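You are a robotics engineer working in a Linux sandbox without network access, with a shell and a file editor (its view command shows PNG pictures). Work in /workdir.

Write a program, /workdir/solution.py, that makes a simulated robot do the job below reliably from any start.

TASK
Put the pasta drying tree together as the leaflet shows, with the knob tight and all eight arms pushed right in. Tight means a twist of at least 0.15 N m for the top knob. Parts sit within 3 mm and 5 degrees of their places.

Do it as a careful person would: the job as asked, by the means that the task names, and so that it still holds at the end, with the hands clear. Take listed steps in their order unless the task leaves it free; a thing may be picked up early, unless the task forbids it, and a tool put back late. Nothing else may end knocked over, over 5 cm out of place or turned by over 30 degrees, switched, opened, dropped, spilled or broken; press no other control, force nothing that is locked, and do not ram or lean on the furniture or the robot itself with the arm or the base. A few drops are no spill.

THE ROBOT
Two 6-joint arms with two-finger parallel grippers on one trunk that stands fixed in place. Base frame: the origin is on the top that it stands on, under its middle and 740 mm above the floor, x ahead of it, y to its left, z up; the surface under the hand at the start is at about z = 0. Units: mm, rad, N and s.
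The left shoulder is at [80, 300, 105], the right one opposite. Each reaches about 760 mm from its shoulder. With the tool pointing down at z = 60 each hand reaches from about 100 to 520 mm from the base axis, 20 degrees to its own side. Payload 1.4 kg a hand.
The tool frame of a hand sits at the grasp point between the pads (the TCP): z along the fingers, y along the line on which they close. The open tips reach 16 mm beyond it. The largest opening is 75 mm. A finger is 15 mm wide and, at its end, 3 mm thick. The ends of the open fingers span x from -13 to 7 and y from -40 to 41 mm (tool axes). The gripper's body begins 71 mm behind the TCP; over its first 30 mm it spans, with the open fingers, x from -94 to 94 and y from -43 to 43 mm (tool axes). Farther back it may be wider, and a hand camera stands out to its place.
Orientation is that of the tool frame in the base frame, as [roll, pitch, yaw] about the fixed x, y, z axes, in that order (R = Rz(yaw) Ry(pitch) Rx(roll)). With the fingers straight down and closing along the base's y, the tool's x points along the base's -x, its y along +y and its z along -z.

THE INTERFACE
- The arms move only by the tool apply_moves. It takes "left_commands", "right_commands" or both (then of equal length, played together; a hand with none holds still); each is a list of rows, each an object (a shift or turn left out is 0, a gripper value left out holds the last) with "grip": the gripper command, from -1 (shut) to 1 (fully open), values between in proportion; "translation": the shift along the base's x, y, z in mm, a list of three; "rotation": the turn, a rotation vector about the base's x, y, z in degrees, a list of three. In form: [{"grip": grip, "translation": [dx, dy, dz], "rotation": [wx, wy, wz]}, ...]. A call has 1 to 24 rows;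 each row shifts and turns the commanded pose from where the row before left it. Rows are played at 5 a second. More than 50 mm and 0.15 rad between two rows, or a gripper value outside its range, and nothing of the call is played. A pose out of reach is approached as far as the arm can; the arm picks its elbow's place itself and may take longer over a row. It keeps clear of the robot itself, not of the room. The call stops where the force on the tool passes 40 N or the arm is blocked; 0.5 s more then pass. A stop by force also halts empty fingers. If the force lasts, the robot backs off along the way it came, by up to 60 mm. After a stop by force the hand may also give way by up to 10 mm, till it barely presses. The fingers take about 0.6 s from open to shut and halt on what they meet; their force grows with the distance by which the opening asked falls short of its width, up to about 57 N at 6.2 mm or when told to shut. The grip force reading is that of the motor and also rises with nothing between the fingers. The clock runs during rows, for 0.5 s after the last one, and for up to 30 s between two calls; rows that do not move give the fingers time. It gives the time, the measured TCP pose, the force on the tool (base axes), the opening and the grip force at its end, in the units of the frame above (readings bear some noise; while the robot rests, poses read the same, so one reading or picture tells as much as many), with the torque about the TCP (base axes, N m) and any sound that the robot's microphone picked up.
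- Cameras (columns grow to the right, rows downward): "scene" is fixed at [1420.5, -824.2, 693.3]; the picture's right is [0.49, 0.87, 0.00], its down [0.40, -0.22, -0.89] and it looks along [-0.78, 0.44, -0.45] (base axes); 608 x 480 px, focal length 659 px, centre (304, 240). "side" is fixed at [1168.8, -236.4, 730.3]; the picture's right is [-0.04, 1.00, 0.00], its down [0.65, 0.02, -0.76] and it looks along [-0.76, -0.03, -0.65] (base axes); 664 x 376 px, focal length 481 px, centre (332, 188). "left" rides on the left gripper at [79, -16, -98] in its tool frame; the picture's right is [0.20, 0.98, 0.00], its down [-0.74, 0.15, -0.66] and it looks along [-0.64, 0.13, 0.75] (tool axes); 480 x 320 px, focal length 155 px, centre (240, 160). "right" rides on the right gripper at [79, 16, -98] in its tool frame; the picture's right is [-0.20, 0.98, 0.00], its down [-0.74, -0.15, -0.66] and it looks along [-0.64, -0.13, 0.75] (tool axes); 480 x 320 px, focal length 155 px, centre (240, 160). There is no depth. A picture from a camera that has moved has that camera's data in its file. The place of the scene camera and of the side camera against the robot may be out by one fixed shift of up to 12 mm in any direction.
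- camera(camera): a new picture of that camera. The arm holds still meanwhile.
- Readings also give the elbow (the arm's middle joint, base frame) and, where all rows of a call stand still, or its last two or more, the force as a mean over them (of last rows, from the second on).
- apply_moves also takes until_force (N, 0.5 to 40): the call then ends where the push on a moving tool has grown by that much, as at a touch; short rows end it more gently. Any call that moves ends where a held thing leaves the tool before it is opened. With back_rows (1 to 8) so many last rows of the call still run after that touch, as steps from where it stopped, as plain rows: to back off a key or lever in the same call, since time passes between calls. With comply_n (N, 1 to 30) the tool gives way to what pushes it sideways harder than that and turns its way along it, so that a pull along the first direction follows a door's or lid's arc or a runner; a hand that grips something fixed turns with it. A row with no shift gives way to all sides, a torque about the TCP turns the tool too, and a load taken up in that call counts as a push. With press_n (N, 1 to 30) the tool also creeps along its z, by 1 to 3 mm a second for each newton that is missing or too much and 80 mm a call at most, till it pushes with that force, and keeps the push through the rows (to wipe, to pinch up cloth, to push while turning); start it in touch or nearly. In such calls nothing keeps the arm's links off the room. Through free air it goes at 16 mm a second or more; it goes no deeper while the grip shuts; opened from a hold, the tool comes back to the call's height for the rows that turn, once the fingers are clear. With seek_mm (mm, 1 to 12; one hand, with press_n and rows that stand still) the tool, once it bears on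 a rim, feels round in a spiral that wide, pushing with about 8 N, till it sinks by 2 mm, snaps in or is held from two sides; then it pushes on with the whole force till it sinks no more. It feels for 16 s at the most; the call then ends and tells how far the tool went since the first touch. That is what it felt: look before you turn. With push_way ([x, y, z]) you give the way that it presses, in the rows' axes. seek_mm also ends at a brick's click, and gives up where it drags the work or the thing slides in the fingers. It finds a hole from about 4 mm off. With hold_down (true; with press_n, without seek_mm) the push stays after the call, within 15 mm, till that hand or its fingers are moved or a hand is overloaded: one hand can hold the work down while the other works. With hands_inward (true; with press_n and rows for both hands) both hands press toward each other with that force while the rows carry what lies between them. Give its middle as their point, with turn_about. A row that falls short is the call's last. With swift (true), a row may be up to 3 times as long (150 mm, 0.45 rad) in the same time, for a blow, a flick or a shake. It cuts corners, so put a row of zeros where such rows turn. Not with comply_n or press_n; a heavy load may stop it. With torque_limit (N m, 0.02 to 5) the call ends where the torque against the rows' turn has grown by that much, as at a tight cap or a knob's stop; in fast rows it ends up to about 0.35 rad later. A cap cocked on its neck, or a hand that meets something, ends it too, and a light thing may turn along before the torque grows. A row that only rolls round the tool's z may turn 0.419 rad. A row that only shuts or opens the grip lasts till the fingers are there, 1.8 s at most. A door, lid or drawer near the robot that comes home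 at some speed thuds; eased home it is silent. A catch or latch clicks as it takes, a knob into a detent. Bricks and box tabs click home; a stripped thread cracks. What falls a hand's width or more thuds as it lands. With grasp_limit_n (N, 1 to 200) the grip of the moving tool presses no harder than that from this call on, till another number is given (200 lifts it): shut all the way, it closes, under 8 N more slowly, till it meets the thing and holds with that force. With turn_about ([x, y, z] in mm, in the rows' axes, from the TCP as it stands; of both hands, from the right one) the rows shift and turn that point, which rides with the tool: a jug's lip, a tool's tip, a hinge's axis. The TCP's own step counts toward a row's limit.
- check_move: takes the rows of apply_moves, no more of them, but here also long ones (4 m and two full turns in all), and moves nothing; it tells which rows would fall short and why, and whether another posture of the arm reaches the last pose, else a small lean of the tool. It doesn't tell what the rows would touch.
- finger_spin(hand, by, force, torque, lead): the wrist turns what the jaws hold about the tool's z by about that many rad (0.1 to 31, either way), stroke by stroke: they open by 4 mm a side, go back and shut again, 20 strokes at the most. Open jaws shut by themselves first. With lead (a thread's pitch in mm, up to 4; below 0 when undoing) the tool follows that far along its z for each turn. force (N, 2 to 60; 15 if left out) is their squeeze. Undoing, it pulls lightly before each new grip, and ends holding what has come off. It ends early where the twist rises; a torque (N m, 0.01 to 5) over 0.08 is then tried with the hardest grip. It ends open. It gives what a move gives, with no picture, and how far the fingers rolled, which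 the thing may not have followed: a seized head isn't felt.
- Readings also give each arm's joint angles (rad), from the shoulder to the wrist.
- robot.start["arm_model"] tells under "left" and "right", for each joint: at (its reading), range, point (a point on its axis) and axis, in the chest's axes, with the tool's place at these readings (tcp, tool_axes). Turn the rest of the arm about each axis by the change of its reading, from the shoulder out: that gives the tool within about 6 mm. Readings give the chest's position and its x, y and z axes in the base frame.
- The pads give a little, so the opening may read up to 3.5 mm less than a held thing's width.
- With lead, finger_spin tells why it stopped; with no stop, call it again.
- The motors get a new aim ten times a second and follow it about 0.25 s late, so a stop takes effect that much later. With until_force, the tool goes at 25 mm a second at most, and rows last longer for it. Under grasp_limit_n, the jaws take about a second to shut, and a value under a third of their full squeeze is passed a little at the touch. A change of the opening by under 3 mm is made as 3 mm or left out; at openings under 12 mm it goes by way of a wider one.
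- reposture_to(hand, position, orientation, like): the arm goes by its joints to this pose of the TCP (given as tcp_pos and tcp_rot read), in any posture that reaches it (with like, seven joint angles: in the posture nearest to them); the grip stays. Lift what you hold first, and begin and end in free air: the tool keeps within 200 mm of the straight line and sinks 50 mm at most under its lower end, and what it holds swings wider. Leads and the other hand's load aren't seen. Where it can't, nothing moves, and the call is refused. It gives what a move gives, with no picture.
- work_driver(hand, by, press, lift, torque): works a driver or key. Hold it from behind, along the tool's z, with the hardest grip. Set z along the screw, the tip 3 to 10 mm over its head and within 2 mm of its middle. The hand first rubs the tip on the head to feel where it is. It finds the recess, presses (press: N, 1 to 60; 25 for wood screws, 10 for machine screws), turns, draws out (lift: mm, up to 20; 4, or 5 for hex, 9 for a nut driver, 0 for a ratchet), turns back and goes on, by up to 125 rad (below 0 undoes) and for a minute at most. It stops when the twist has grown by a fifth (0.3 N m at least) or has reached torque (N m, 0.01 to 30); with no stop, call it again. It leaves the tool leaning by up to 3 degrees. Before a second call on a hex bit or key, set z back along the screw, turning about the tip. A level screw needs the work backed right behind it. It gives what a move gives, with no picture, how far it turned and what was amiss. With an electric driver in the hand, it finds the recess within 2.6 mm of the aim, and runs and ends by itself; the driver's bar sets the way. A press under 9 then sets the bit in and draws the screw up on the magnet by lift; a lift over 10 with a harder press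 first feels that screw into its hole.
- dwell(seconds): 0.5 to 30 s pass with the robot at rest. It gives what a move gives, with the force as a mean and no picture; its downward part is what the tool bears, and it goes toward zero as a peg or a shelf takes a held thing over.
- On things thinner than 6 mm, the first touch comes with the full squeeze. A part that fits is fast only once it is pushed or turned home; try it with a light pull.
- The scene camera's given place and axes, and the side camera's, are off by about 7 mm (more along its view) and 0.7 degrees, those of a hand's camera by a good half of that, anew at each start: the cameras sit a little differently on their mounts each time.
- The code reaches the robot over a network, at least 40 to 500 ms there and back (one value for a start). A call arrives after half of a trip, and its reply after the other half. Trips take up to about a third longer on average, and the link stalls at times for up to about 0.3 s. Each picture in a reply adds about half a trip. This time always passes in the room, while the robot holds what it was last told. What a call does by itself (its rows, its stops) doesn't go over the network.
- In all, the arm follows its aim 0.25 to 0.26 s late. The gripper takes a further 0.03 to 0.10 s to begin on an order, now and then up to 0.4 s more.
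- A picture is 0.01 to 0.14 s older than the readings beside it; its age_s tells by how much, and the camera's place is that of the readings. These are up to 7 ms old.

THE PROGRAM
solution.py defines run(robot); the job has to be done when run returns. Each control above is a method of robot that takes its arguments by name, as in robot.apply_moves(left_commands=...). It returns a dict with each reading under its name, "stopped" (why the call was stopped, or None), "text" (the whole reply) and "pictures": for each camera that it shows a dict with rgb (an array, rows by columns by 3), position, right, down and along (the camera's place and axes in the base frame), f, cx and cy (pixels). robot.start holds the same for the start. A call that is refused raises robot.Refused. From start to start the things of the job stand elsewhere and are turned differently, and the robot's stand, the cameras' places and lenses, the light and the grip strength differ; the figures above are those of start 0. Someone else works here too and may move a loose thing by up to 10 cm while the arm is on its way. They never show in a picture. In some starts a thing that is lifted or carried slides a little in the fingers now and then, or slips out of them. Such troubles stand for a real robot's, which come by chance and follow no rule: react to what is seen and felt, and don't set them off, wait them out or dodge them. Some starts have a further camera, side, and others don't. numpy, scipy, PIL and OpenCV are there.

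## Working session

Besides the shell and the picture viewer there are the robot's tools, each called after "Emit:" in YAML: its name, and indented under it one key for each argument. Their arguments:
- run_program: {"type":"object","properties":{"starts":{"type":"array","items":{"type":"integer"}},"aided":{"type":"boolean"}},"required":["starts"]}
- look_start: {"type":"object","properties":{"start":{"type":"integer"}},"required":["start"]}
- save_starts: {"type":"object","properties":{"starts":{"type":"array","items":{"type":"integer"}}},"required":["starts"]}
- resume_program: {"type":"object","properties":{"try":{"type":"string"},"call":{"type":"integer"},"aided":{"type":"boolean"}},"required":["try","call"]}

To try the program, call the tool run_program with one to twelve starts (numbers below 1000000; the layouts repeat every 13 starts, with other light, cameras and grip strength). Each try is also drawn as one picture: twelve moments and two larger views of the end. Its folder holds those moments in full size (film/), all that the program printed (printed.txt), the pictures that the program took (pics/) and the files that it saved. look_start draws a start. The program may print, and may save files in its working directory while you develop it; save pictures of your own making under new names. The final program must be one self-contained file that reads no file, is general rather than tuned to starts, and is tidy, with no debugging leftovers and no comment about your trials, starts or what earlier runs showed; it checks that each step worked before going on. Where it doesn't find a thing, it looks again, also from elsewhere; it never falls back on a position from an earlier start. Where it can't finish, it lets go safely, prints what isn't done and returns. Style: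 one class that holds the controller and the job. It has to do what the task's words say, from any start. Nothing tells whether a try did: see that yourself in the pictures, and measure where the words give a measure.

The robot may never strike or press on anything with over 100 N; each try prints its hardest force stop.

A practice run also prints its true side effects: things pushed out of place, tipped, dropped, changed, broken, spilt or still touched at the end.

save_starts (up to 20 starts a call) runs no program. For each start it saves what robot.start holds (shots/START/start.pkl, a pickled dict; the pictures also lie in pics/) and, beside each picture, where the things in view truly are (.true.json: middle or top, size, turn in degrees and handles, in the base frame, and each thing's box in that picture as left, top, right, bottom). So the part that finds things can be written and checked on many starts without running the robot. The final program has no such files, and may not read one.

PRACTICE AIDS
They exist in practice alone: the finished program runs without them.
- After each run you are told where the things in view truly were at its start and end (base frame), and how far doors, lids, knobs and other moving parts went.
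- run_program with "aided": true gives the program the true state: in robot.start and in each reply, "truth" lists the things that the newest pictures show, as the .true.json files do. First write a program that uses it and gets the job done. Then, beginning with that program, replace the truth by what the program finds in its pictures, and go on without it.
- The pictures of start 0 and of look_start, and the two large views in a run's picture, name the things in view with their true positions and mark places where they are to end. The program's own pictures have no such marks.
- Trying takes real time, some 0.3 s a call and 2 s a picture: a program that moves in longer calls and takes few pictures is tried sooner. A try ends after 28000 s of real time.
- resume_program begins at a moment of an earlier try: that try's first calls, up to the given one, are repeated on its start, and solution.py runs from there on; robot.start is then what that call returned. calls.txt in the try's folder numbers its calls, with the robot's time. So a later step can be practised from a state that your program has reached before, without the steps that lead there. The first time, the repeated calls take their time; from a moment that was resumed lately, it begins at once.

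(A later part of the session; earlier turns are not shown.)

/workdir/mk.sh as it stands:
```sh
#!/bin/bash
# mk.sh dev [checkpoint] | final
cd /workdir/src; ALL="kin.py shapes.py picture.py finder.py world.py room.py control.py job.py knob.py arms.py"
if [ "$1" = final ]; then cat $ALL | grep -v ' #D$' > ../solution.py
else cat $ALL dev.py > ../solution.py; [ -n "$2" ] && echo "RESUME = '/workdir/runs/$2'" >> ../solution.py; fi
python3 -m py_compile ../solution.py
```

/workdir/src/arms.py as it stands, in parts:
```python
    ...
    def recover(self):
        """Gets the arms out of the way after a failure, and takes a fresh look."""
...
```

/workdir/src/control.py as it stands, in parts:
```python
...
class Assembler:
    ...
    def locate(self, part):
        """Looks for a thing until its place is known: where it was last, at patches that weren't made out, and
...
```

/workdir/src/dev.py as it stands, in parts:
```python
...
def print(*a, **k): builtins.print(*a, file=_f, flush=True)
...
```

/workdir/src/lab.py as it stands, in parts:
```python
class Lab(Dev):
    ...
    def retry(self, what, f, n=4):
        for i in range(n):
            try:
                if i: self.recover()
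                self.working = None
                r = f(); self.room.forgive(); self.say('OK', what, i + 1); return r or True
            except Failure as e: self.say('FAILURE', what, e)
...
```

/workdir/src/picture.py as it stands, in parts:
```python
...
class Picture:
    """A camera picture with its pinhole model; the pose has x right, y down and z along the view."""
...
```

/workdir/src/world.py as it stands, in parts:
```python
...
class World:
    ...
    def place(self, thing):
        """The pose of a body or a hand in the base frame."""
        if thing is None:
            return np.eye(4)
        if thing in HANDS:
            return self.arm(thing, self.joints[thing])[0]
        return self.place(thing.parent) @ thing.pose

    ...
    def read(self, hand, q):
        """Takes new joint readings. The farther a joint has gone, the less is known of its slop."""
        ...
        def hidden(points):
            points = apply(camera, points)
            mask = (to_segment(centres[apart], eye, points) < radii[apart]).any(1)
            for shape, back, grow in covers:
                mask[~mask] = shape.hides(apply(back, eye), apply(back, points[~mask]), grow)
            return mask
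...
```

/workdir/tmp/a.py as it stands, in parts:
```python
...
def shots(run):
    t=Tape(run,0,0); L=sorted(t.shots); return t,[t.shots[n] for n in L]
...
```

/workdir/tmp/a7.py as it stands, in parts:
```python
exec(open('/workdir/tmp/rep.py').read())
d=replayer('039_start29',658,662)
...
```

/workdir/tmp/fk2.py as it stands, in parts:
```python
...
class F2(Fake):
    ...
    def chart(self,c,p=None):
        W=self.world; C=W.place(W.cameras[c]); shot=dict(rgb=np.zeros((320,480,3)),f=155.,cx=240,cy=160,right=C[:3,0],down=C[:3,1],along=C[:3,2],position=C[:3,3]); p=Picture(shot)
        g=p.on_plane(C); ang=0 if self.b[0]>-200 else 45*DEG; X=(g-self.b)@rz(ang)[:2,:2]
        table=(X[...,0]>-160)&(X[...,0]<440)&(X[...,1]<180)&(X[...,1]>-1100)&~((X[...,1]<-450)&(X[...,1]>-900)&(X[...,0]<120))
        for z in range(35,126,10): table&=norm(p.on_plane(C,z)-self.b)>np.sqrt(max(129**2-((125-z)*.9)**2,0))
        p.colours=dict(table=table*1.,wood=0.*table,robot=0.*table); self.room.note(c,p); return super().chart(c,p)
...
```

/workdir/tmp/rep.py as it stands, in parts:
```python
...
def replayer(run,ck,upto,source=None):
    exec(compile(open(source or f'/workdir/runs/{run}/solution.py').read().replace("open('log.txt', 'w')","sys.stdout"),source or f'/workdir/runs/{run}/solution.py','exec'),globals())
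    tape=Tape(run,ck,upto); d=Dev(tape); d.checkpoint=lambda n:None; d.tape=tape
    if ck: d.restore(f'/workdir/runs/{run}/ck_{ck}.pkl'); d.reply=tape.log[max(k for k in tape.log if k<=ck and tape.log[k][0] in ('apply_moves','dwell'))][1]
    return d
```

```bash
cd /workdir && cat src/arms.py src/knob.py
```

```text
    # ------------------------------------------------------------ the arms of the tree

    SOCKETS = rz(circle(4)) @ shift(29, 0, 13) @ ry(np.pi / 2)  # at the mouth, with z outward and x downward
    DEPTH = 17

    def mouth(self, socket):
        return self.world.place(self.world.part[socket[0]]) @ self.SOCKETS[socket[1]]

    def aim_at(self, socket):
        """The pose of a dowel that is right in a socket, and the way out of there."""
        mouth = self.mouth(socket)
        return mouth @ shift(z=85 - self.DEPTH), 40 * mouth[:3, 2]

    def transfers(self, goals, starts):
        """What it costs to get a dowel to each rated goal from each rated start, directly or by way of the table."""
        leaving, taking = ([min(50, *(cost.min() for cost, _ in rated.values())) for rated in some]
                           for some in (goals, starts))
        direct = [[self.choose(self.world.dowels[0], start, goal)[0] for start in starts] for goal in goals]
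        return np.minimum(direct, 40 + np.add.outer(leaving, taking))

    def pair(self):
        """The dowel and the socket to take next, such that those left over suit one another even if they come last."""
        world = self.world
        sockets = [socket for socket, dowel in self.arms.items() if not dowel]
        due = [socket for socket in sockets if socket[0] == sockets[0][0]]
        for hand, dowel in self.held.items():
            if dowel:
                return dowel, min(due, key=lambda socket: self.twins(hand, *self.aim_at(socket))[1].min())
        dowels = [dowel for dowel in world.dowels if not dowel.fitted]
        for dowel in dowels:
            self.locate(dowel)

        def crowd(filled):
            return self.room.scene(dowels) + [(dowel.shape, self.aim_at(socket)[0]) for socket in filled]

        def rates_last(socket):
            others = set(due if socket in due else sockets) - {socket}
            return self.rates(dowels[0], *self.aim_at(socket), crowd(others))
        now = self.transfers([self.rates(dowels[-1], *self.aim_at(socket)) for socket in due],
                             [self.rates_here(loose) for loose in dowels])
        last = self.transfers([rates_last(socket) for socket in sockets],
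                              [self.rates_here(loose, crowd(sockets)) for loose in dowels])
        last += 6 * ramp(np.array([norm((world.place(loose) - self.site)[:2, 3]) for loose in dowels]), 350, 150)

        def total(choice):
            rest = np.delete(np.delete(last, choice[0], 0), choice[1], 1)
            return now[choice] + 0.7 * rest[linear_sum_assignment(rest)].sum()
        i, j = min(np.ndindex(now.shape), key=total)
        self.say('PAIR', sockets[i], world.dowels.index(dowels[j]), '%.1f' % now[i, j], last[linear_sum_assignment(last)].round()) #D
        return dowels[j], sockets[i]

    def add_arm(self):
        self.locate(self.world.part['post'])
        dowel, socket = self.pair()
        self.plant(self.fetch(dowel, *self.aim_at(socket)), socket)

    def plant(self, hand, socket):
        """Pushes the held dowel into a socket, following the tree as it gives way, until it goes no deeper."""
        world, dowel, hub = self.world, self.held[hand], self.world.part[socket[0]]
        mouth = self.mouth(socket)
        seat = inv(mouth) @ self.twin(hand, *self.aim_at(socket))
        tip, lift = apply(inv(seat), -self.DEPTH * EZ), 0.6

        def tool(depth):
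            return self.mouth(socket) @ moved(seat, (-lift * (depth < 9), 0, self.DEPTH - depth)) @ inv(dowel.pose)

        def offset():
            """How far the dowel's tip is above, beside and inside the mouth."""
            return apply(inv(self.mouth(socket)) @ world.place(dowel), tip) * [-1, 1, -1]

        def look():
            world.jog(hub, 0.9)
            world.jog(dowel, 0.4)
            self.look(*cameras)
            self.say('  pushed', offset(), self.truth_in(hub, self.SOCKETS[socket[1]])) #D
            return offset()[2]

        def push():
            """Pushes from just before the mouth. True if the tip gets to the bottom."""
            start, before = self.mouth(socket), 0
            self.ease(hand, tool(5))
            for count in range(11):
                depth = look()
                short, given = self.DEPTH - depth, -(inv(start) @ self.mouth(socket))[2, 3]
                self.say('   given %.1f' % given) #D
                if (short < 0.7 and given > 2) or (short < 2 and depth - before < 1 and given > 6):
                    return True
                if given > 20 or (depth < 0 and (given > 12 or count > 3)):
                    break
                goal, before = tool(depth + np.clip(13 - given, 1, 6)), depth
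                self.slide(hand, blend(world.place(hand), goal, np.array(0.45)))
                self.settle(hand, goal, 0.8)
            return False

        def insert():
            for _ in range(3):
                self.slide(hand, tool(-8))
                self.centre(hand, partial(tool, -8), tip, mouth[:3, 2], cameras)
                sag = self.sag[hand].copy()
                try:
                    if push():
                        return
                finally:
                    self.sag[hand] = sag
                self.slide(hand, moved(world.place(hand), (20 + max(offset()[2], 0)) * mouth[:3, 2]))
                look()
            raise Failure("an arm doesn't go right in")

        planned = tool(-30)
        self.travel(hand, planned, tool(25))
        self.examine(hand)
        across = unit(np.cross(world.place(world.cameras[hand])[:3, 3] - mouth[:3, 3], mouth[:3, 2]))
        cameras = self.watch(hand, apply(mouth, np.outer((2, 14, 40), EZ)),
                             [tool(-30), tool(25), tool(20) @ shift(z=-self.BACK)], 110,
                             lambda away: 3 * (away @ across) ** 2 - 3 * (away @ mouth[:3, 2] - 0.45) ** 2)
        self.expect(hub, *cameras)
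        self.say('PLANT', hand, socket, cameras, offset(), ik(hand, tool(0)) / DEG) #D
        if gap(planned, tool(-30))[0] > 25 or gap(planned, tool(-30))[1] > 15 * DEG:
            raise Failure('the tree has moved')
        try:
            self.slide(hand, tool(-24))
            insert()
        except Failure:
            if self.held[hand]:
                self.back_out(hand, tool(-30))
            world.jog(hub)
            raise
        pivot = self.SOCKETS[socket[1]] @ shift(z=-8)
        world.reset(dowel, hub, pivot @ ry(3 * DEG) @ shift(z=93 - self.DEPTH), sigmas((0.2, 0.2, 1.5), 0.1),
                    scatter(sigmas((0, 0, 0.3), (0.3, 0.3, 0)), shift(z=-76)))
        world.loosen(dowel, sigmas(0, (1, 1, 0)), world.place(hub) @ pivot)
        self.release(hand, self.gape(12, mouth[:3, 2]))
        world.jog(hub)
        self.expect(dowel, *cameras)
        self.say('PLANTED', socket, '%.1f' % self.depth(socket, dowel), self.truth_in(hub, self.SOCKETS[socket[1]])) #D
        self.arms[socket], dowel.fitted, self.checked = dowel, True, False

    def depth(self, socket, dowel):
        return -(inv(self.mouth(socket)) @ self.world.place(dowel) @ shift(z=-85))[2, 3]

    def check_arms(self):
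        """Looks at each arm once more; one that is gone or has crept out has to be put in again."""
        world = self.world
        for dowel in self.arms.values():
            world.loosen(dowel, sigmas((0, 0, 2.5), 0))
        seen = Counter()
        for socket, dowel in self.arms.items():
            for _ in range(2):
                if seen[dowel] < 2:
                    seen.update(self.look_at(apply(self.mouth(socket), 70 * EZ), 170, 300))
        for socket, dowel in self.arms.items():
            self.say('CHECK', socket, seen[dowel], dowel.misses, '%.1f' % self.depth(socket, dowel), self.truth_in(world.part[socket[0]], self.SOCKETS[socket[1]])) #D
            gone = not seen[dowel] and dowel.misses > 1
            if gone or self.depth(socket, dowel) < self.DEPTH - 3.7:
                self.arms[socket], dowel.fitted = None, False
            if gone:
                world.lose(dowel)
        self.checked = True

    # ------------------------------------------------------------ the job

    def todo(self):
        """The steps that aren't done yet, in the leaflet's order."""
        part = self.world.part
        steps = [('look over the table', self.explored, self.explore),
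                 ('lay the lower foot', part['lower foot'].fitted, self.lay_foot)]
        steps += [(f'fit the {name}', part[name].fitted, self.start_knob if name == 'knob' else partial(self.fit, name))
                  for name in self.JOINTS]
        steps += [('tighten the knob', self.tight, self.tighten)]
        steps += [(f'push in arm {i + 1}', i < sum(map(bool, self.arms.values())), self.add_arm) for i in range(8)]
        steps += [('check the arms', self.checked, self.check_arms)]
        return [(name, step) for name, done, step in steps if not done]

    def recover(self):
        """Gets the arms out of the way after a failure, and takes a fresh look."""
        world = self.world
        if self.working:
            self.room.shunned[self.working[0]].append(self.working[1])
        self.call('dwell', seconds=1)
        with suppress(Failure):
            self.check_holds()
        if self.explored:
            for hand in HANDS:
                with suppress(Failure):
                    self.park(hand)
            self.look(*world.cameras)

    def finish(self):
        """Puts down what is still held and draws both arms back."""
        for hand in HANDS if self.explored else ():
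            for _ in range(3):
                with suppress(Failure):
                    if self.held[hand]:
                        self.put(hand, self.spots(self.held[hand], 400))
                    self.park(hand)
                    break

    def assemble(self):
        tries, failure = Counter(), None
        while (todo := self.todo()) and tries[todo[0][0]] < self.TRIES:
            name, step = todo[0]
            tries[name] += 1
            self.say('STEP', name, tries[name]) #D
            try:
                if failure:
                    self.recover()
                self.working = None
                step()
                self.room.forgive()
                failure = None
            except Failure as error:
                failure = error
                self.say('FAILURE', error) #D
        self.finish()
        if todo:
            print(f"Not done: {', '.join(name for name, _ in todo)}.", f'At the last try {failure}.' if failure else '')


def run(robot):
    Assembler(robot).assemble()

    # ------------------------------------------------------------ the knob

    KNOB_HOME, KNOB_GAPE, STEP = 292, 56, 5 * DEG
    KNOB_GRASPS = shift(z=22) @ ry(np.pi - np.arange(50, 95, 10) * DEG)
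    TIGHT, DRAG = 0.25, 0.10  # N m: the twist aimed for, and the least that the wrists' friction adds to its reading

    def arc(self, hand, axis, grasps):
        """The tool poses, in clockwise order, of the grasp that can go farthest round an upright axis."""
        count = round(2 * np.pi / self.STEP)
        tools = axis @ rz(-circle(count))[:, None] @ grasps
        flat, scene = tools.reshape(-1, 4, 4), self.room.scene([self.world.part['knob']])
        cost = self.strain(hand, np.array([flat, moved(flat, 22 * EZ)]), self.KNOB_GAPE, scene)
        runs = np.zeros((2 * count, len(grasps)), int)
        for i, row in enumerate(np.tile(cost.reshape(count, -1) < max(4, cost.min() + 3), (2, 1))):
            runs[i] = (runs[i - 1] + 1) * row
        end, best = np.unravel_index(runs.argmax(), runs.shape)
        return tools[np.arange(end - min(runs.max(), 26) + 1, end + 1) % count, best]

    def start_knob(self):
        """Sets the knob on its stud and gives it a first turn."""
        world, joint = self.world, self.JOINTS['knob']
        knob, post = world.part['knob'], world.part['post']
        self.locate(post)
        top = world.place(post) @ joint.seat
        hand = self.fetch(knob, top, 22 * EZ)
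        arc = self.arc(hand, top, inv(knob.pose)[None])
        ends = np.array([arc @ shift(z=-self.BACK)])
        arc = arc[:1 + np.flatnonzero(np.isfinite(self.strain(hand, ends, self.KNOB_GAPE, None))).max(initial=-1)][-13:]
        self.say('first turn', len(arc)) #D
        if len(arc) < 5:
            self.put(hand, self.spots(knob, 400))
            raise Failure("the knob can't be turned as it is held")
        seats = inv(world.place(post)) @ arc @ knob.pose
        cameras = self.mate(hand, joint, seats[0])
        with suppress(Failure):
            self.slide(hand, *(world.place(post) @ moved(seats[1:], -2 * EZ) @ inv(knob.pose)))
        self.seat(knob, joint, cameras)

    def brace(self, hand, reserved):
        """The best grasp for holding the post still, clear of reserved balls, and its cost."""
        post = self.world.part['post']
        poses, _, costs, _ = post.shape.grasps
        grasps = (post.shape.symmetries[:, None] @ poses).reshape(-1, 4, 4)
        tools = self.world.place(post) @ grasps
        cost = np.tile(costs, 4) + self.fitness(hand, tools, 0.1 * EZ, 28, self.room.scene([post]))
        if (fit := np.isfinite(cost)).any():
            cost[fit] -= 0.3 * self.room.rooms(hand, ik(hand, tools[fit]), hand_balls(hand, 50), None, [reserved])[:, 3]
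        return cost.min(), grasps[cost.argmin()]

    def tighten(self):
        """Screws the knob down with one hand while the other holds the post."""
        world, knob, plans = self.world, self.world.part['knob'], []
        self.locate(knob)
        for hand in HANDS:
            if len(arc := self.arc(hand, world.place(knob), self.KNOB_GRASPS)):
                cost, grasp = self.brace(OTHER[hand], self.arm_at(hand, arc[::3]))
                plans.append((cost + 150 / len(arc) + 3 * len(self.room.shunned[hand]), hand, grasp))
                self.say('TIGHTEN', hand, len(arc), cost) #D
        cost, hand, grasp = min(plans, key=lambda plan: plan[0], default=(np.inf, None, None))
        if np.isinf(cost):
            raise Failure('there is no way to turn the knob')
        self.grip(hand, self.KNOB_GAPE)
        self.park(hand)
        self.take(OTHER[hand], world.part['post'], grasp, 28, 50, 40)
        self.bracing = OTHER[hand]
        try:
            self.visit_knob(hand)
        finally:
            self.bracing = None
            self.release(OTHER[hand], 50)
            world.jog(knob)
        self.tight = True

    def visit_knob(self, hand):
        """Brings the fingers round the knob, screws it down and takes them away again."""
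        world, knob = self.world, self.world.part['knob']
        arc = inv(world.place(knob)) @ self.arc(hand, world.place(knob), self.KNOB_GRASPS)
        self.say('arc', len(arc)) #D
        if len(arc) < 6:
            self.working = hand, self.posture(hand)
            raise Failure('there is no room to turn the knob')
        middle = len(arc) // 2
        entries = np.array([moved(arc[middle] @ shift(z=-back), up * EZ) for back, up in ((30, 30), (0, 40), (50, 0))])
        entry = entries[self.strain(hand, world.place(knob) @ entries[None], 75, self.room.scene()).argmin()]
        self.travel(hand, world.place(knob) @ entry, world.place(knob) @ arc[middle])
        world.jog(knob)
        self.expect(knob, hand)
        try:
            self.slide(hand, *(world.place(knob) @ np.array([entry, *arc[middle::-1]])))
            self.screw(hand, arc)
        finally:
            self.grip(hand, self.KNOB_GAPE)
            at = gap(world.place(knob) @ arc, world.place(hand))[1].argmin()
            way = arc[np.linspace(at, middle, abs(at - middle) + 1).astype(int)]
            self.back_out(hand, *(world.place(knob) @ np.array([*way, entry])))

    def screw(self, hand, arc):
        """Turns the knob stroke by stroke, from the arc's start, until both wrists feel that it is tight."""
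        world, knob = self.world, self.world.part['knob']
        drags, hard = [self.DRAG], 0
        for _ in range(round(10 * 2 * np.pi / self.STEP / (len(arc) - 1))):
            world.jog(knob, 0.5)
            world.loosen(knob, sigmas((0, 0, 0.1), 0))
            self.expect(knob, hand)
            self.realign(hand)
            self.home_in(hand, world.place(knob) @ arc[0], 2.5, 3.5, 4.5)
            self.say(' stroke', untwist(inv(world.place(knob) @ arc[0]) @ world.place(hand)) * U, knob.pose[:3, 3], self.true('knob')) #D
            if not 29 < self.grip(hand, 0, 45 if hard < 2 else 200) < 37:
                if world.opening[hand] < 20 and knob.misses > 1:
                    world.lose(knob)
                raise Failure('the fingers missed the knob')
            down = knob.pose[2, 3] < self.KNOB_HOME + 1.8
            for stretch in np.array_split(arc[1:], len(arc) // 6 if down or hard else 1):
                self.slide(hand, *(world.place(knob) @ stretch), pace=30)
                reading = (self.reply[hand + '_moment'][2] - self.reply[OTHER[hand] + '_moment'][2]) / 2
                torque = reading - max(self.DRAG, np.median(drags))
                self.say('   twist %.2f' % torque, self.reply[hand + '_moment'][2], self.reply[OTHER[hand] + '_moment'][2], self.reply[hand + '_ft_force']) #D
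                if (down or hard > 1) and torque > (self.TIGHT if hard < 5 else 0.7 * self.TIGHT):
                    return
            self.grip(hand, self.KNOB_GAPE)
            if torque > 0.1:
                hard += 1
            else:
                drags.append(reading)
            knob.pose[2, 3] = max(knob.pose[2, 3] - (len(arc) - 1) * self.STEP / (2 * np.pi), self.KNOB_HOME - 0.3)
            self.slide(hand, *(world.place(knob) @ arc[-2::-1]), pace=40)
        raise Failure("the knob doesn't get tight")
```

```bash
cd /workdir && ls runs | grep 040; for s in 0 1 5 8 9; do echo "== $s"; ls runs/040_start$s | tr '\n' ' '; echo; grep -E 'LEAVE|TRACE|LOCATED|FAILURE|OK again' runs/040_start$s/log.txt | cut -c1-190; done
```

```text
040_start0
040_start1
040_start10
040_start11
040_start2
040_start3
040_start4
040_start5
040_start6
040_start7
040_start8
040_start9
== 0
calls.txt ck_166.pkl ck_46.pkl ck_483.pkl film film.png log.pkl log.txt pics printed.txt solution.py 
[44 #17 t=91] LEAVE upper foot over pale hub [ 411.31 -204.52   81.44]
[67 #30 t=129] TRACE upper foot False 4 False
[77 #35 t=159] TRACE upper foot False 4 False
[87 #40 t=185] TRACE upper foot False 4 False
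[112 #51 t=255] FAILURE again upper foot the upper foot isn't to be found
[134 #64 t=298] TRACE upper foot False 4 (array([ 414.29, -196.87,   40.98]), array([-0.03, -0.  ,  1.  ]))
[137 #65 t=315] LOCATED upper foot [ 409.82 -198.37   41.37] [-0.   -0.01  1.  ] ([401.0, -198.0, 41.0], -170.0, 0)
[153 #70 t=347] OK again upper foot 2
[164 #73 t=373] LEAVE dowel over dark hub [ 562.94 -515.37   53.89]
[190 #86 t=424] TRACE dowel False 4 False
[201 #91 t=452] TRACE dowel False 4 False
[212 #96 t=484] TRACE dowel False 4 False
[239 #108 t=567] FAILURE again dowel the dowel isn't to be found
[261 #121 t=611] TRACE dowel False 4 False
[273 #126 t=657] TRACE dowel False 4 False
[283 #131 t=690] TRACE dowel False 4 False
[311 #143 t=767] FAILURE again dowel the dowel isn't to be found
[337 #156 t=828] TRACE dowel False 4 False
[349 #161 t=880] TRACE dowel False 4 False
[361 #166 t=934] TRACE dowel False 4 False
[391 #179 t=1027] FAILURE again dowel the dowel isn't to be found
[417 #192 t=1082] TRACE dowel False 4 False
[428 #197 t=1121] TRACE dowel False 4 False
[439 #202 t=1181] TRACE dowel False 4 False
[469 #215 t=1310] FAILURE again dowel the dowel isn't to be found
[481 #218 t=1346] LEAVE pale hub over upper foot [301.31 -74.48  57.42]
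[504 #230 t=1407] TRACE pale hub True 4 (array([ 301.83, -120.45,   28.98]), array([ 0.  ,  1.  , -0.02]))
[506 #231 t=1442] LOCATED pale hub [ 301.35 -121.18   28.07] [ 0.02  1.   -0.03] ([294.0, -121.0, 29.0], -2.0, 90)
[523 #236 t=1512] OK again pale hub 1
== 1
calls.txt ck_180.pkl ck_449.pkl ck_53.pkl film film.png log.pkl log.txt pics printed.txt solution.py 
[51 #17 t=136] LEAVE knob over lower foot [ 358.86 -140.03   56.24]
[74 #29 t=187] TRACE knob True 4 False
[74 #29 t=187] LOCATED knob [305.11 -48.94  16.73] [-0.    0.98  0.18] ([301.0, -50.0, 17.0], -132.0, 90)
[89 #34 t=233] OK again knob 1
[125 #50 t=440] FAILURE lean dowel there is no way to grasp the dowel
[166 #70 t=682] FAILURE lean dowel there is no way to grasp the dowel
[178 #73 t=722] LEAVE dowel over upper foot [217.44  90.42  46.25]
[202 #86 t=791] TRACE dowel False 4 False
[232 #99 t=888] FAILURE again dowel the dowel isn't to be found
[254 #112 t=938] TRACE dowel False 4 False
[292 #127 t=1047] FAILURE again dowel the dowel isn't to be found
[313 #140 t=1102] TRACE dowel False 4 (array([318.08, 167.23,  -1.48]), array([ 0.03, -1.  ,  0.01]))
[315 #141 t=1124] LOCATED dowel [320.3  163.51  -5.74] [ 0.01 -1.   -0.07] ([212.0, 85.0, 35.0], -126.0, 86)
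[381 #172 t=1344] FAILURE again dowel the dowel isn't to be found
[436 #197 t=1479] FAILURE again dowel the dowel isn't to be found
[447 #200 t=1507] LEAVE pale hub over lower foot [ 339.57 -136.21   72.65]
[470 #212 t=1553] TRACE pale hub False 4 False
[510 #229 t=1661] FAILURE again pale hub the pale hub isn't to be found
[531 #241 t=1705] TRACE pale hub False 4 False
[575 #258 t=1834] FAILURE again pale hub the pale hub isn't to be found
[598 #270 t=1884] TRACE pale hub True 4 False
[598 #270 t=1884] LOCATED pale hub [334.06 -25.95  12.93] [-0.  0.  1.] ([332.0, -31.0, 13.0], -50.0, 180)
[616 #275 t=1945] OK again pale hub 3
== 5
calls.txt ck_151.pkl ck_210.pkl ck_419.pkl ck_45.pkl ck_94.pkl film film.png log.pkl log.txt pics printed.txt solution.py 
[43 #17 t=86] LEAVE post over upper foot [ 360.79 -169.11   60.52]
[65 #29 t=122] TRACE post True 4 False
[65 #29 t=122] LOCATED post [376.18 -91.5   14.03] [-0.  1.  0.] ([386.0, -91.0, 14.0], -36.0, 90)
[82 #34 t=162] OK again post 1
[92 #37 t=186] LEAVE collar over upper foot [ 340.44 -201.21   81.55]
[115 #50 t=224] TRACE collar True 4 (array([ 171.57, -245.01,   17.69]), array([0.2 , 0.98, 0.04]))
[117 #51 t=233] LOCATED collar [ 172.01 -244.71   18.3 ] [0.21 0.98 0.01] ([182.0, -242.0, 17.0], -52.0, 90)
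[138 #56 t=289] OK again collar 1
[149 #59 t=317] LEAVE upper foot over post [269.14 -83.8   87.03]
[173 #72 t=361] TRACE upper foot False 4 (array([271.9 , -84.24,  44.87]), array([-0.01, -0.05,  1.  ]))
[175 #73 t=371] LOCATED upper foot [271.85 -84.09  44.62] [-0.02 -0.02  1.  ] ([281.0, -81.0, 44.0], -166.0, 1)
[191 #78 t=406] OK again upper foot 1
[208 #81 t=440] LEAVE knob over upper foot [ 447.19 -310.78   60.19]
[231 #94 t=484] TRACE knob False 4 (array([ 406.27, -295.66,   14.94]), array([-0.86,  0.48, -0.16]))
[233 #95 t=496] LOCATED knob [ 405.36 -298.28   14.82] [-0.86  0.48 -0.15] None
[267 #111 t=697] FAILURE again knob there is no way to grasp the knob
[274 #115 t=708] LOCATED knob [ 404.63 -297.41   14.84] [-0.86  0.48 -0.14] None
[307 #131 t=917] FAILURE again knob there is no way to grasp the knob
[314 #135 t=931] LOCATED knob [ 404.07 -297.12   17.19] [-0.86  0.48 -0.19] None
[349 #151 t=1159] FAILURE again knob there is no way to grasp the knob
[404 #176 t=1296] FAILURE again knob the knob isn't to be found
[417 #179 t=1331] LEAVE dowel over upper foot [ 426.13 -275.88   69.48]
[442 #192 t=1385] TRACE dowel False 4 (array([ 556.21, -455.22,  114.28]), array([-0.33, -0.93,  0.19]))
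[444 #193 t=1394] LOCATED dowel [ 556.21 -455.22  114.28] [-0.33 -0.93  0.19] ([625.0, -369.0, 18.0], 155.0, 90)
[451 #198 t=1421] FAILURE again dowel the dowel isn't where it was
[473 #211 t=1461] TRACE dowel False 4 False
[484 #216 t=1493] TRACE dowel False 4 False
[495 #221 t=1529] TRACE dowel False 4 (array([ 555.4 , -121.98,   26.19]), array([-0.77, -0.64, -0.01]))
[497 #222 t=1540] LOCATED dowel [ 555.4  -121.98   26.19] [-0.77 -0.64 -0.01] ([445.0, -277.0, 31.0], -19.0, 107)
[503 #225 t=1574] FAILURE again dowel the dowel doesn't show
[557 #252 t=1711] FAILURE again dowel the dowel isn't to be found
[575 #263 t=1747] LOCATED dowel [ 608.3  -267.79    5.95] [-0.  1.  0.] ([614.0, -265.0, 6.0], 6.0, 90)
[602 #272 t=1874] OK again dowel 4
== 8
calls.txt ck_425.pkl ck_50.pkl film film.png log.pkl log.txt pics printed.txt solution.py 
[48 #17 t=96] LEAVE upper foot over pale hub [ 158.06 -791.88   89.96]
[73 #30 t=143] TRACE upper foot False 4 False
[85 #35 t=177] TRACE upper foot False 4 False
[98 #40 t=218] TRACE upper foot False 4 False
[139 #58 t=323] FAILURE again upper foot the upper foot isn't to be found
[162 #71 t=375] TRACE upper foot False 4 False
[172 #76 t=405] TRACE upper foot False 4 False
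[182 #81 t=429] TRACE upper foot False 4 False
[224 #99 t=543] FAILURE again upper foot the upper foot isn't to be found
[248 #112 t=600] TRACE upper foot False 4 False
[258 #117 t=625] TRACE upper foot False 4 False
[271 #122 t=674] TRACE upper foot False 4 False
[316 #140 t=802] FAILURE again upper foot the upper foot isn't to be found
[340 #153 t=865] TRACE upper foot False 4 False
[350 #158 t=918] TRACE upper foot False 4 False
[360 #163 t=966] TRACE upper foot False 4 False
[411 #184 t=1116] FAILURE again upper foot the upper foot isn't to be found
[423 #187 t=1151] LEAVE dark hub over lower foot [ 251.38 -486.07   82.48]
[449 #200 t=1222] TRACE dark hub False 4 False
[460 #205 t=1265] TRACE dark hub False 4 False
[470 #210 t=1321] TRACE dark hub False 4 False
[526 #232 t=1552] FAILURE again dark hub the dark hub isn't to be found
[547 #245 t=1602] TRACE dark hub False 4 False
[557 #250 t=1658] TRACE dark hub False 4 False
[567 #255 t=1702] TRACE dark hub False 4 False
[613 #274 t=1851] FAILURE again dark hub the dark hub isn't to be found
[634 #287 t=1901] TRACE dark hub False 4 False
[645 #292 t=1938] TRACE dark hub False 4 False
[655 #297 t=1978] TRACE dark hub False 4 False
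[703 #316 t=2141] FAILURE again dark hub the dark hub isn't to be found
[724 #329 t=2181] TRACE dark hub False 4 False
[736 #334 t=2226] TRACE dark hub False 4 False
[746 #339 t=2259] TRACE dark hub False 4 False
[793 #358 t=2398] FAILURE again dark hub the dark hub isn't to be found
== 9
calls.txt ck_141.pkl ck_212.pkl ck_46.pkl film film.png log.pkl log.txt pics printed.txt solution.py 
[44 #17 t=94] LEAVE dowel over post [ 307.8  -545.23   80.85]
[70 #30 t=146] TRACE dowel False 4 (array([ 336.15, -574.1 ,    6.67]), array([-0.86, -0.51, -0.03]))
[72 #31 t=156] LOCATED dowel [ 340.09 -573.78    1.98] [-0.86 -0.51 -0.06] ([326.0, -572.0, 6.0], -87.0, 90)
[97 #42 t=297] FAILURE again dowel the dowel doesn't show
[104 #46 t=307] LOCATED dowel [ 340.95 -573.95    3.47] [-0.87 -0.5   0.  ] ([326.0, -572.0, 6.0], -87.0, 90)
[129 #55 t=425] OK again dowel 2
[139 #58 t=453] LEAVE pale hub over post [ 134.46 -568.88   56.18]
[160 #70 t=491] TRACE pale hub True 4 (array([ 131.6 , -586.76,   13.18]), array([ 0.01, -0.02,  1.  ]))
[162 #71 t=508] LOCATED pale hub [ 131.59 -586.87   13.2 ] [ 0.01 -0.02  1.  ] ([138.0, -583.0, 13.0], -165.0, 0)
[182 #76 t=580] OK again pale hub 1
[190 #81 t=594] FAILURE lean collar the collar doesn't show
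[210 #88 t=681] LEAVE collar over upper foot [213.88 -18.    80.66]
[235 #101 t=739] TRACE collar True 4 (array([150.78,  -8.46,  17.95]), array([-0.89,  0.46,  0.08]))
[237 #102 t=759] LOCATED collar [150.9   -8.5   19.74] [-0.89  0.46  0.06] ([159.0, -7.0, 18.0], -95.0, 90)
[270 #118 t=954] FAILURE again collar there is no way to grasp the collar
[277 #122 t=965] LOCATED collar [151.    -8.36  18.71] [-0.89  0.46  0.05] ([159.0, -7.0, 18.0], -95.0, 90)
[313 #138 t=1182] FAILURE again collar there is no way to grasp the collar
[321 #142 t=1195] LOCATED collar [151.    -8.37  18.65] [-0.89  0.46  0.04] ([159.0, -7.0, 18.0], -95.0, 90)
[356 #158 t=1402] FAILURE again collar there is no way to grasp the collar
[363 #162 t=1415] LOCATED collar [150.95  -8.33  18.61] [-0.89  0.46  0.04] ([159.0, -7.0, 18.0], -95.0, 90)
[399 #178 t=1625] FAILURE again collar there is no way to grasp the collar
```

```bash
cd /workdir && cat src/shapes.py | sed -n 1,272p
```

```text
# ---------------------------------------------------------------- models of the parts

class Shape:
    """A thing's model in its own frame: edges to match, solids that hide, boxes and balls that collide."""

    STEP = 2.0

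    def __init__(self, colour, weight=0.0, symmetries=np.eye(4)[None]):
        self.colour, self.weight, self.symmetries = colour, weight, symmetries
        self.solids, self.cones, self.edges, self.boxes, self.balls = [], [], [], [], []
        self.rests, self.grasps, self.creases = [], [], True

    def solid(self, lo, hi, cuts=()):
        """A box, cut by further planes (normal, offset)."""
        planes = [(*n, d) for n, d in zip(np.vstack([np.eye(3), -np.eye(3)]), [*hi, *(-np.array(lo, float))])]
        self.solids.append(np.array(planes + [(*unit(n), d / norm(n)) for n, d in cuts]))

    def block(self, lo, hi):
        """A box that collides, filled with balls for when it is carried."""
        lo, hi = np.array(lo, float), np.array(hi, float)
        self.boxes.append([(lo + hi) / 2, (hi - lo) / 2])
        r = min(hi - lo) / 2
        counts = np.ceil((hi - lo - 2 * r) / (1.5 * r)).astype(int) + 1
        self.balls += [(*p, r) for p in zip(*grid(*[np.linspace(a + r, b - r, n) for a, b, n in zip(lo, hi, counts)]))]

    def edge(self, a, b, n1, n2):
        a, b = np.array(a, float), np.array(b, float)
        n = max(1, int(norm(b - a) / self.STEP + 0.37))
        self.edges += [[a + s * (b - a), (b - a) / n, unit(n1), unit(n2)] for s in (np.arange(n) + 0.5) / n]

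    def square(self, T, half, hole=False):
        """The rim of a square face, or of a square hole, that looks along T's z axis."""
        for side in T @ rz(circle(4)):
            self.edge(*apply(side, [(half, -half, 0), (half, half, 0)]), T[:3, 2], side[:3, 0] * (-1 if hole else 1))

    def bar(self, half, z0, z1, ends=(True, True)):
        """A square bar along z."""
        self.solid((-half, -half, z0), (half, half, z1))
        self.block((-half, -half, z0), (half, half, z1))
        for T in rz(circle(4)):
            self.edge(*apply(T, [(half, half, z0), (half, half, z1)]), T[:3, 0], T[:3, 1])
        for end, T in zip(ends, (shift(z=z0) @ rx(np.pi), shift(z=z1))):
            if end:
                self.square(T, half)

    def rim(self, T, radius, n1, n2):
        """A circle about T's z axis; the normals beside it are given as (outward, along z)."""
        n = int(2 * np.pi * radius / self.STEP) // 4 * 4 + 4
        for R in (T @ rz(circle(n)))[:, :3, :3]:
            self.edges.append([T[:3, 3] + radius * R[:, 0], R[:, 1] * 2 * np.pi * radius / n,
                               R @ unit([n1[0], 0, n1[1]]), R @ unit([n2[0], 0, n2[1]])])

    def turned(self, profile):
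        """A turned body, given by (radius, z) from bottom to top."""
        steps = list(zip(profile, profile[1:]))
        normals = [(0, -1)] + [(b[1] - a[1], a[0] - b[0]) for a, b in steps] + [(0, 1)]
        for (r, z), n1, n2 in zip(profile, normals, normals[1:]):
            self.rim(shift(z=z), r, n1, n2)
        for (r0, z0), (r1, z1) in steps:
            self.cones.append((r0, z0, r1, z1))
            slope, r = (r0 - r1) / (z1 - z0), max(r0, r1)
            self.solid((-r, -r, z0), (r, r, z1),
                       [((np.cos(a), np.sin(a), slope), 0.97 * r0 + slope * z0) for a in circle(10)])
        r = max(r for r, _ in profile)
        self.block((-r, -r, profile[0][1]), (r, r, profile[-1][1]))

    def pinch(self, width, places, frame=np.eye(4), depths=(5, 0, -4, -8), angles=range(0, 360, 5), skew=0):
        """Grasps that close along the frame's y axis, coming from angles round it. A place is (point, cost). If the
        fingers come askew, they turn the part square as they close."""
        for point, extra in places:
            for angle, depth in zip(*grid(angles, depths)):
                T, square = pose(p=point) @ rz(np.array([skew, 0])) @ frame @ ry(angle * DEG) @ shift(z=depth)
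                self.grasps.append((T, width, extra + max(0, -depth) ** 2 / 40 + 30 * abs(skew), inv(T) @ square))

    def leaves_room(self, grasp):
        balls = hand_balls('right', grasp[1] + 16)
        return np.min(to_boxes(apply(grasp[0], balls[:, :3]), self.boxes) - balls[:, 3]) > 3

    def finish(self):
        self.edges = np.reshape(self.edges, (-1, 4, 3))
        self.boxes, self.balls = np.reshape(self.boxes, (-1, 2, 3)), np.reshape(self.balls, (-1, 4))
        size = max(len(s) for s in self.solids)
        self.planes = np.array([np.vstack([s] + [s[:1]] * (size - len(s))) for s in self.solids])
        points = np.vstack([self.edges[:, 0], self.balls[:, :3]])
        self.middle = (points.min(0) + points.max(0)) / 2
        ends = [self.edges[:, 0] + k * self.edges[:, 1] for k in (0.5, -0.5)]
        ends = np.vstack(ends) if len(self.edges) else box_corners(self.boxes)
        self.corners = ends[ConvexHull(ends.round(1)).vertices]
        self.radius = norm(points - self.middle).max() + (10 if self.creases else 70)
        self.grasps = [np.array(column) for column in zip(*filter(self.leaves_room, self.grasps))]
        self.rests = [moved(T, -apply(T, self.middle) * [1, 1, 0] - apply(T, points)[:, 2].min() * EZ)
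                      for T in self.rests]
        return self

    def contours(self, eye):
        """Edge points that face the eye: place, step along the edge, and the outward way (zero at a crease)."""
        P, D, N1, N2 = self.edges.transpose(1, 0, 2)
        view = unit(eye - P)
        f1, f2 = np.sum(N1 * view, 1), np.sum(N2 * view, 1)
        front, back = np.maximum(f1, f2), np.minimum(f1, f2)
        sharp = (np.sum(N1 * N2, 1) < 0.6) & self.creases
        keep = (front > 0) & ((back < 0) | (sharp & (back > 0.12)))
        found = [(P[keep], D[keep], ((N1 + N2) * (back < 0)[:, None])[keep])]
        for r0, z0, r1, z1 in self.cones:
            c = (r0 + (r1 - r0) / (z1 - z0) * (eye[2] - z0)) / max(norm(eye[:2]), 1e-6)
            if abs(c) < 1:
                n = max(1, int((z1 - z0) / self.STEP + 0.37))
                share = ((np.arange(n) + 0.5) / n)[:, None]
                for a in np.arctan2(eye[1], eye[0]) + np.arccos(c) * np.array([1, -1]):
                    out = np.array([np.cos(a), np.sin(a), 0])
                    start, run = r0 * out + z0 * EZ, (r1 - r0) * out + (z1 - z0) * EZ
                    found.append((start + share * run, np.tile(run / n, (n, 1)), np.tile(out, (n, 1))))
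        return [np.vstack(part) for part in zip(*found)]

    def probes(self, rng):
        """Some points inside the shape and on its edges."""
        points = rng.uniform(self.corners.min(0), self.corners.max(0), (400, 3))
        inside = np.all(np.tensordot(points, self.planes[..., :3], (1, 2)) < self.planes[..., 3], 2).any(1)
        return np.vstack([points[inside][:90], rng.choice(self.edges[:, 0], 40)])

    def hides(self, eye, points, grow=-0.3):
        """Which of the points lie behind or inside this shape, seen from the eye."""
        hidden = np.zeros(len(points), bool)
        near = to_segment(self.middle[None], eye[None], points)[:, 0] < self.radius + max(grow, 0)
        if near.any():
            normals = self.planes[..., :3]
            rate = np.tensordot(points[near] - eye, normals, (1, 2))
            t = (self.planes[..., 3] + grow - normals @ eye) / np.where(np.abs(rate) < 1e-9, 1e-9, rate)
            enter = np.where(rate < 0, t, 0).max(2).clip(0)
            leave = np.where(rate >= 0, t, 1).min(2).clip(None, 1)
            hidden[near] = (enter < leave).any(1)
        return hidden


class Group:
    """Shapes in fixed poses that lie on the table together and are matched as one."""

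    colour, rests = 'wood', [np.eye(4)]

    def __init__(self, members):
        self.members = members
        corners = np.vstack([apply(T, shape.corners) for shape, T in members])
        self.corners = corners[ConvexHull(corners.round()).vertices]
        self.middle = (corners.min(0) + corners.max(0)) / 2

    def contours(self, eye):
        found = []
        for shape, T in self.members:
            P, D, out = shape.contours(apply(inv(T), eye))
            found.append((apply(T, P), D @ T[:3, :3].T, out @ T[:3, :3].T))
        return [np.vstack(part) for part in zip(*found)]

    def hides(self, eye, points):
        return np.any([shape.hides(apply(inv(T), eye), apply(inv(T), points)) for shape, T in self.members], 0)


SIDES = [np.eye(4), rx(np.pi / 2), rx(np.pi), rx(-np.pi / 2)]


def foot_shape(upper):
    s = Shape('pale', 1.3, rz(circle(2)))
    notch, flat, toe, hole = 20.5, 44, 16, 10.4
    z0, z1 = (15, 30) if upper else (0, 15)
    half = [(notch, 15), (notch, 0), (120, 0), (120, toe), (flat, 30)] if upper else \
        [(120, 0), (120, toe), (flat, 30), (notch, 30), (notch, 15)]
    side = np.array(half + [(-x, z) for x, z in half[::-1]], float)
    runs = np.roll(side, -1, 0) - side
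    normals = np.stack([runs[:, 1], 0 * runs[:, 0], -runs[:, 0]], 1)
    for i, (x, z) in enumerate(side):
        s.edge((x, -20, z), (x, 20, z), normals[i - 1], normals[i])
        for y in (-20, 20):
            s.edge((x, y, z), (x + runs[i, 0], y, z + runs[i, 1]), normals[i], (0, y, 0))
    s.square(shift(z=z1), hole, hole=True)
    s.square(shift(z=z0) @ rx(np.pi), hole, hole=True)
    slope = (30 - toe) / (120 - flat)
    for k in (1, -1):
        s.solid((-120, -20, 0), (120, 20, 30), [((-k, 0, 0), -notch), ((k * slope, 0, 1), 30 + slope * flat)])
        s.solid((-flat, -20, z0), (flat, 20, z1), [((-k, 0, 0), -hole)])
        s.solid((-flat, -20, z0), (flat, 20, z1), [((0, -k, 0), -hole)])
    s.block((-75, -20, 0), (75, 20, 30))
    s.block((-120, -20, 0), (120, 20, 24))
    s.pinch(40, [((x, 0, 16), abs(x) / 30) for x in (-62, -48, -36, 36, 48, 62)])
    s.rests = SIDES
    return s.finish()


def post_shape():
    s = Shape('pale', 1.0, rz(circle(4)))
    s.bar(10, 0, 28, (True, False))
    s.bar(14, 28, 208)
    s.bar(6.9, 208, 290, (False, True))
    s.turned([(3, 290), (3, 300)])
    s.pinch(28, [((0, 0, z), abs(z - 130) / 40) for z in (80, 105, 130, 155, 180)])
    s.rests = SIDES[1:2]
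    return s.finish()


def hub_shape(colour, turn):
    """A hub in the frame of its faces; its square hole is turned against them."""
    s = Shape(colour, 0.5, np.vstack([rz(circle(4)), shift(z=26) @ rx(np.pi) @ rz(circle(4))]))
    s.bar(29, 0, 26)
    s.solids.clear()
    for T in rz(circle(4)):
        s.solid((-29, -29, 0), (29, 29, 26), [(-(rz(turn) @ T)[:3, 0], -7.3)])
        s.rim(T @ shift(28.3, 0, 13) @ ry(np.pi / 2), 6.5, (0, 1), (-1, 0))
    s.square(shift(z=26) @ rz(turn), 7.3, hole=True)
    s.square(rx(np.pi) @ rz(turn), 7.3, hole=True)
    s.pinch(58, [((x, 0, 13), abs(x) / 20) for x in (-14, 0, 14)])
    brink = [((x, 0, z), 4 + 0.7 * (z - x - 38)) for x in (-20, -23) for z in (18, 21, 24)]
    for skew in (0, -0.1, 0.1, -0.18, 0.18):
        s.pinch(58, brink, depths=(-12,), angles=range(120, 141, 2), skew=skew)
    s.pinch(26, [((-14, 0, 13), 1.0)], rx(np.pi / 2))
    s.rests = SIDES[:2]
    return s.finish()


def collar_shape():
    s = Shape('pale', 0.15, np.vstack([rz(circle(24)), shift(z=30) @ rx(np.pi) @ rz(circle(24))]))
    s.turned([(17.9, 0), (17.9, 30)])
    s.rim(shift(z=30), 10.2, (0, 1), (-1, 0))
    s.rim(shift(z=0), 10.2, (0, -1), (-1, 0))
    s.pinch(36, [((0, 0, 15), 0.0)])
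    s.rests = SIDES[:2]
    return s.finish()


def knob_shape():
    s = Shape('dark', 0.2, rz(circle(24)))
    s.turned([(13.7, 0), (13.7, 11.5), (16.8, 17), (16.8, 27), (9, 35)])
    s.pinch(34, [((0, 0, 22), 0.0)])
    for lean in (0.29, -0.29):
        s.pinch(35, [((0, 0, 22), 7.0)], rx(lean), depths=(-3, -7, -11), angles=range(120, 241, 4))
    s.rests = [np.eye(4), rx(np.pi), rx(np.pi / 2 - 0.18)]
    return s.finish()


def dowel_shape():
    s = Shape('pale', 0.12, np.vstack([rz(circle(24)), rx(np.pi) @ rz(circle(24))]))
    s.turned([(5, -85), (6, -83), (6, 83), (5, 85)])
    s.pinch(12, [((0, 0, z), abs(z) / 25) for z in (-25, 0, 25)], depths=(0, -4, -8, -12))
    s.rests = SIDES[1:2]
    return s.finish()


def rack_shape():
    """The rest that four dowels lie on, side by side along x."""
    s = Shape('pale')
    for lo, hi in (((-64, -56, 0), (64, -44, 17)), ((-64, 44, 0), (64, 56, 17)), ((-12, -44, 0), (12, 44, 5))):
        s.solid(lo, hi)
        s.block(lo, hi)
    return s.finish()


@lru_cache(maxsize=8)
def fingers_shape(opening):
    """Both fingers in the tool's frame. Only their silhouettes are matched."""
    s = Shape('robot')
    s.creases = False
    sections = ((-5.8, 8.1, 1.5, 14), (-27.3, 9.1, 6, -15.3), (-45.8, 10.4, 16.7, -44), (-62, 11, 24, -66))
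    for side in (1, -1):
        ends = np.array([[(x0, 0, z), (x1, 0, z), (x1, y, z), (x0, y, z)] for x0, x1, y, z in sections])
        ends = (ends + [0, opening / 2, 0]) * [1, side, 1]
        for a, b in zip(ends[:2], ends[1:]):
            faces = side * np.cross(np.roll(b, -1, 0) - b, a - b)
            for i in range(4):
                s.edge(a[i], b[i], faces[i - 1], faces[i])
        for a, b in ((ends[0] + 2 * EZ, ends[1]), (ends[1], ends[3])):
            s.solids.append(ConvexHull(np.vstack([a, b])).equations * [1, 1, 1, -1])
    s.solid((-85, -55, -100), (12, 55, -52))
    return s.finish()
```

```bash
cd /workdir && ./mk.sh final && mkdir -p tmp/rm && cat > tmp/rm2.py <<'EOF'
# dumps every rummage call of a lab run: python rm2.py START CK UPTO
exec(open('/workdir/tmp/rep.py').read())
import io, contextlib
start, ck, upto = map(int, sys.argv[1:4]); run=f'040_start{start}'
d=replayer(run,ck,upto)
d.__class__=Lab
orig=rummage
class Done(BaseException): pass
def hook(shape,finders,place,rng):
    part=[b for b in d.world.bodies if b.shape is shape and not b.known or b.shape is shape and b.strayed][0]
    F=[]
    for f in finders:
        c=dict(zip(f.hidden.__code__.co_freevars,[x.cell_contents for x in f.hidden.__closure__]))
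        names={id(b.shape):b.name for b in d.world.bodies if b.shape}
        covers=[(names.get(id(s),'fingers'),back,grow) for s,back,grow in c['covers']]
        F.append(dict(shot=f.picture.shot,tones=f.picture.table,camera=f.camera,doubt=f.doubt,covers=covers,centres=c['centres'][c['apart']],radii=c['radii'][c['apart']],opening=dict(d.world.opening)))
    truth=[s['truth'] for s in d.robot.shots[-6:]]
    parts=[(p.name,d.world.place(p)) for p in d.world.parts if p is not part]
    pickle.dump(dict(name=part.name,finders=F,place=place,truth=truth,parts=parts,known=part.known,flat=d.world.place(part),table=d.room.table,n=d.robot.n,heights=d.room.heights),open(f'/workdir/tmp/rm/{start}_{d.robot.n:03d}.pkl','wb'))
    return orig(shape,finders,place,rng)
rummage=hook
pi=Picture.__init__; pc=Picture.classify
def init(s,shot): pi(s,shot); s.shot={k:shot[k] for k in ('rgb','f','cx','cy','right','down','along','position')}
def classify(s,t): pc(s,t); s.table=t
Picture.__init__=init; Picture.classify=classify
name=sys.argv[4]; W=d.world
part=W.part.get(name) or [x for x in W.dowels if x.strayed][int(sys.argv[5]) if len(sys.argv)>5 else 0]
def again():
    d.locate(part); raise Done
try:
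    d.recover(); d.retry('again',again)
except (Done,Stop) as e: print('end',repr(e))
EOF
for a in "0 46 140 upper_foot" "0 166 320 dowel" "0 483 510 pale_hub" "1 53 80 knob" "1 180 316 dowel"; do set -- $a; ./py tmp/rm2.py $1 $2 $3 "${4/_/ }" 2>&1 | grep -E 'TRACE|end|Error' | cut -c1-150; done; ls tmp/rm
```

```text
[67 #13 t=129] TRACE upper foot False 4 False
[77 #18 t=159] TRACE upper foot False 4 False
[87 #23 t=185] TRACE upper foot False 4 False
[134 #47 t=298] TRACE upper foot False 4 (array([ 414.29, -196.87,   40.98]), array([-0.03, -0.  ,  1.  ]))
end Done()
[190 #13 t=424] TRACE dowel False 4 False
[201 #18 t=452] TRACE dowel False 4 False
[212 #23 t=484] TRACE dowel False 4 False
[261 #48 t=611] TRACE dowel False 4 False
[273 #53 t=657] TRACE dowel False 4 False
[283 #58 t=690] TRACE dowel False 4 False
end Stop((321, 'camera', 'camera'))
[504 #12 t=1407] TRACE pale hub True 4 (array([ 301.83, -120.45,   28.98]), array([ 0.  ,  1.  , -0.02]))
end Done()
[74 #12 t=187] TRACE knob True 4 False
end Done()
[202 #13 t=791] TRACE dowel False 4 False
[254 #39 t=938] TRACE dowel False 4 False
[313 #67 t=1102] TRACE dowel False 4 (array([318.08, 167.23,  -1.48]), array([ 0.03, -1.  ,  0.01]))
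end Done()
0_067.pkl
0_077.pkl
0_087.pkl
0_134.pkl
0_190.pkl
0_201.pkl
0_212.pkl
0_261.pkl
0_273.pkl
0_283.pkl
0_504.pkl
1_074.pkl
1_202.pkl
1_254.pkl
1_313.pkl
```

```bash
cd /workdir && cat > tmp/rm2.sh <<'EOF'
set -- $1; ./py tmp/rm2.py $1 $2 $3 "${4/_/ }" $5 2>&1 | grep -E 'TRACE|end|Error' | cut -c1-150 | sed "s/^/$1 /"
EOF
printf '%s\n' "1 449 600 pale_hub" "5 45 80 post" "5 94 120 collar" "5 151 180 upper_foot" "5 210 240 knob" "5 419 500 dowel" "8 50 190 upper_foot" "8 425 570 dark_hub" "9 46 80 dowel" "9 141 165 pale_hub" "9 212 240 collar" | xargs -d '\n' -P2 -n1 bash tmp/rm2.sh; ls tmp/rm | wc -l
```

```text
5 [65 #12 t=122] TRACE post True 4 False
5 end Done()
5 [115 #13 t=224] TRACE collar True 4 (array([ 171.57, -245.01,   17.69]), array([0.2 , 0.98, 0.04]))
5 end Done()
5 [173 #13 t=361] TRACE upper foot False 4 (array([271.9 , -84.24,  44.87]), array([-0.01, -0.05,  1.  ]))
5 end Done()
5 [231 #13 t=484] TRACE knob False 4 (array([ 406.27, -295.66,   14.94]), array([-0.86,  0.48, -0.16]))
5 end Done()
5 [442 #13 t=1385] TRACE dowel False 4 (array([ 556.21, -455.22,  114.28]), array([-0.33, -0.93,  0.19]))
5 end Done()
1 [470 #12 t=1553] TRACE pale hub False 4 False
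1 [531 #41 t=1705] TRACE pale hub False 4 False
1 [598 #70 t=1884] TRACE pale hub True 4 False
1 end Done()
8 [73 #13 t=143] TRACE upper foot False 4 False
8 [85 #18 t=177] TRACE upper foot False 4 False
8 [98 #23 t=218] TRACE upper foot False 4 False
8 [162 #54 t=375] TRACE upper foot False 4 False
8 [172 #59 t=405] TRACE upper foot False 4 False
8 [182 #64 t=429] TRACE upper foot False 4 False
8 end Stop((191, 'apply_moves', 'apply_moves'))
9 [70 #13 t=146] TRACE dowel False 4 (array([ 336.15, -574.1 ,    6.67]), array([-0.86, -0.51, -0.03]))
9 end Done()
9 [160 #12 t=491] TRACE pale hub True 4 (array([ 131.6 , -586.76,   13.18]), array([ 0.01, -0.02,  1.  ]))
9 end Done()
8 [449 #13 t=1222] TRACE dark hub False 4 False
8 [460 #18 t=1265] TRACE dark hub False 4 False
8 [470 #23 t=1321] TRACE dark hub False 4 False
8 [547 #58 t=1602] TRACE dark hub False 4 False
8 [557 #63 t=1658] TRACE dark hub False 4 False
8 [567 #68 t=1702] TRACE dark hub False 4 False
8 end Stop((571, 'apply_moves', 'apply_moves'))
9 [235 #13 t=739] TRACE collar True 4 (array([150.78,  -8.46,  17.95]), array([-0.89,  0.46,  0.08]))
9 end Done()
38
```

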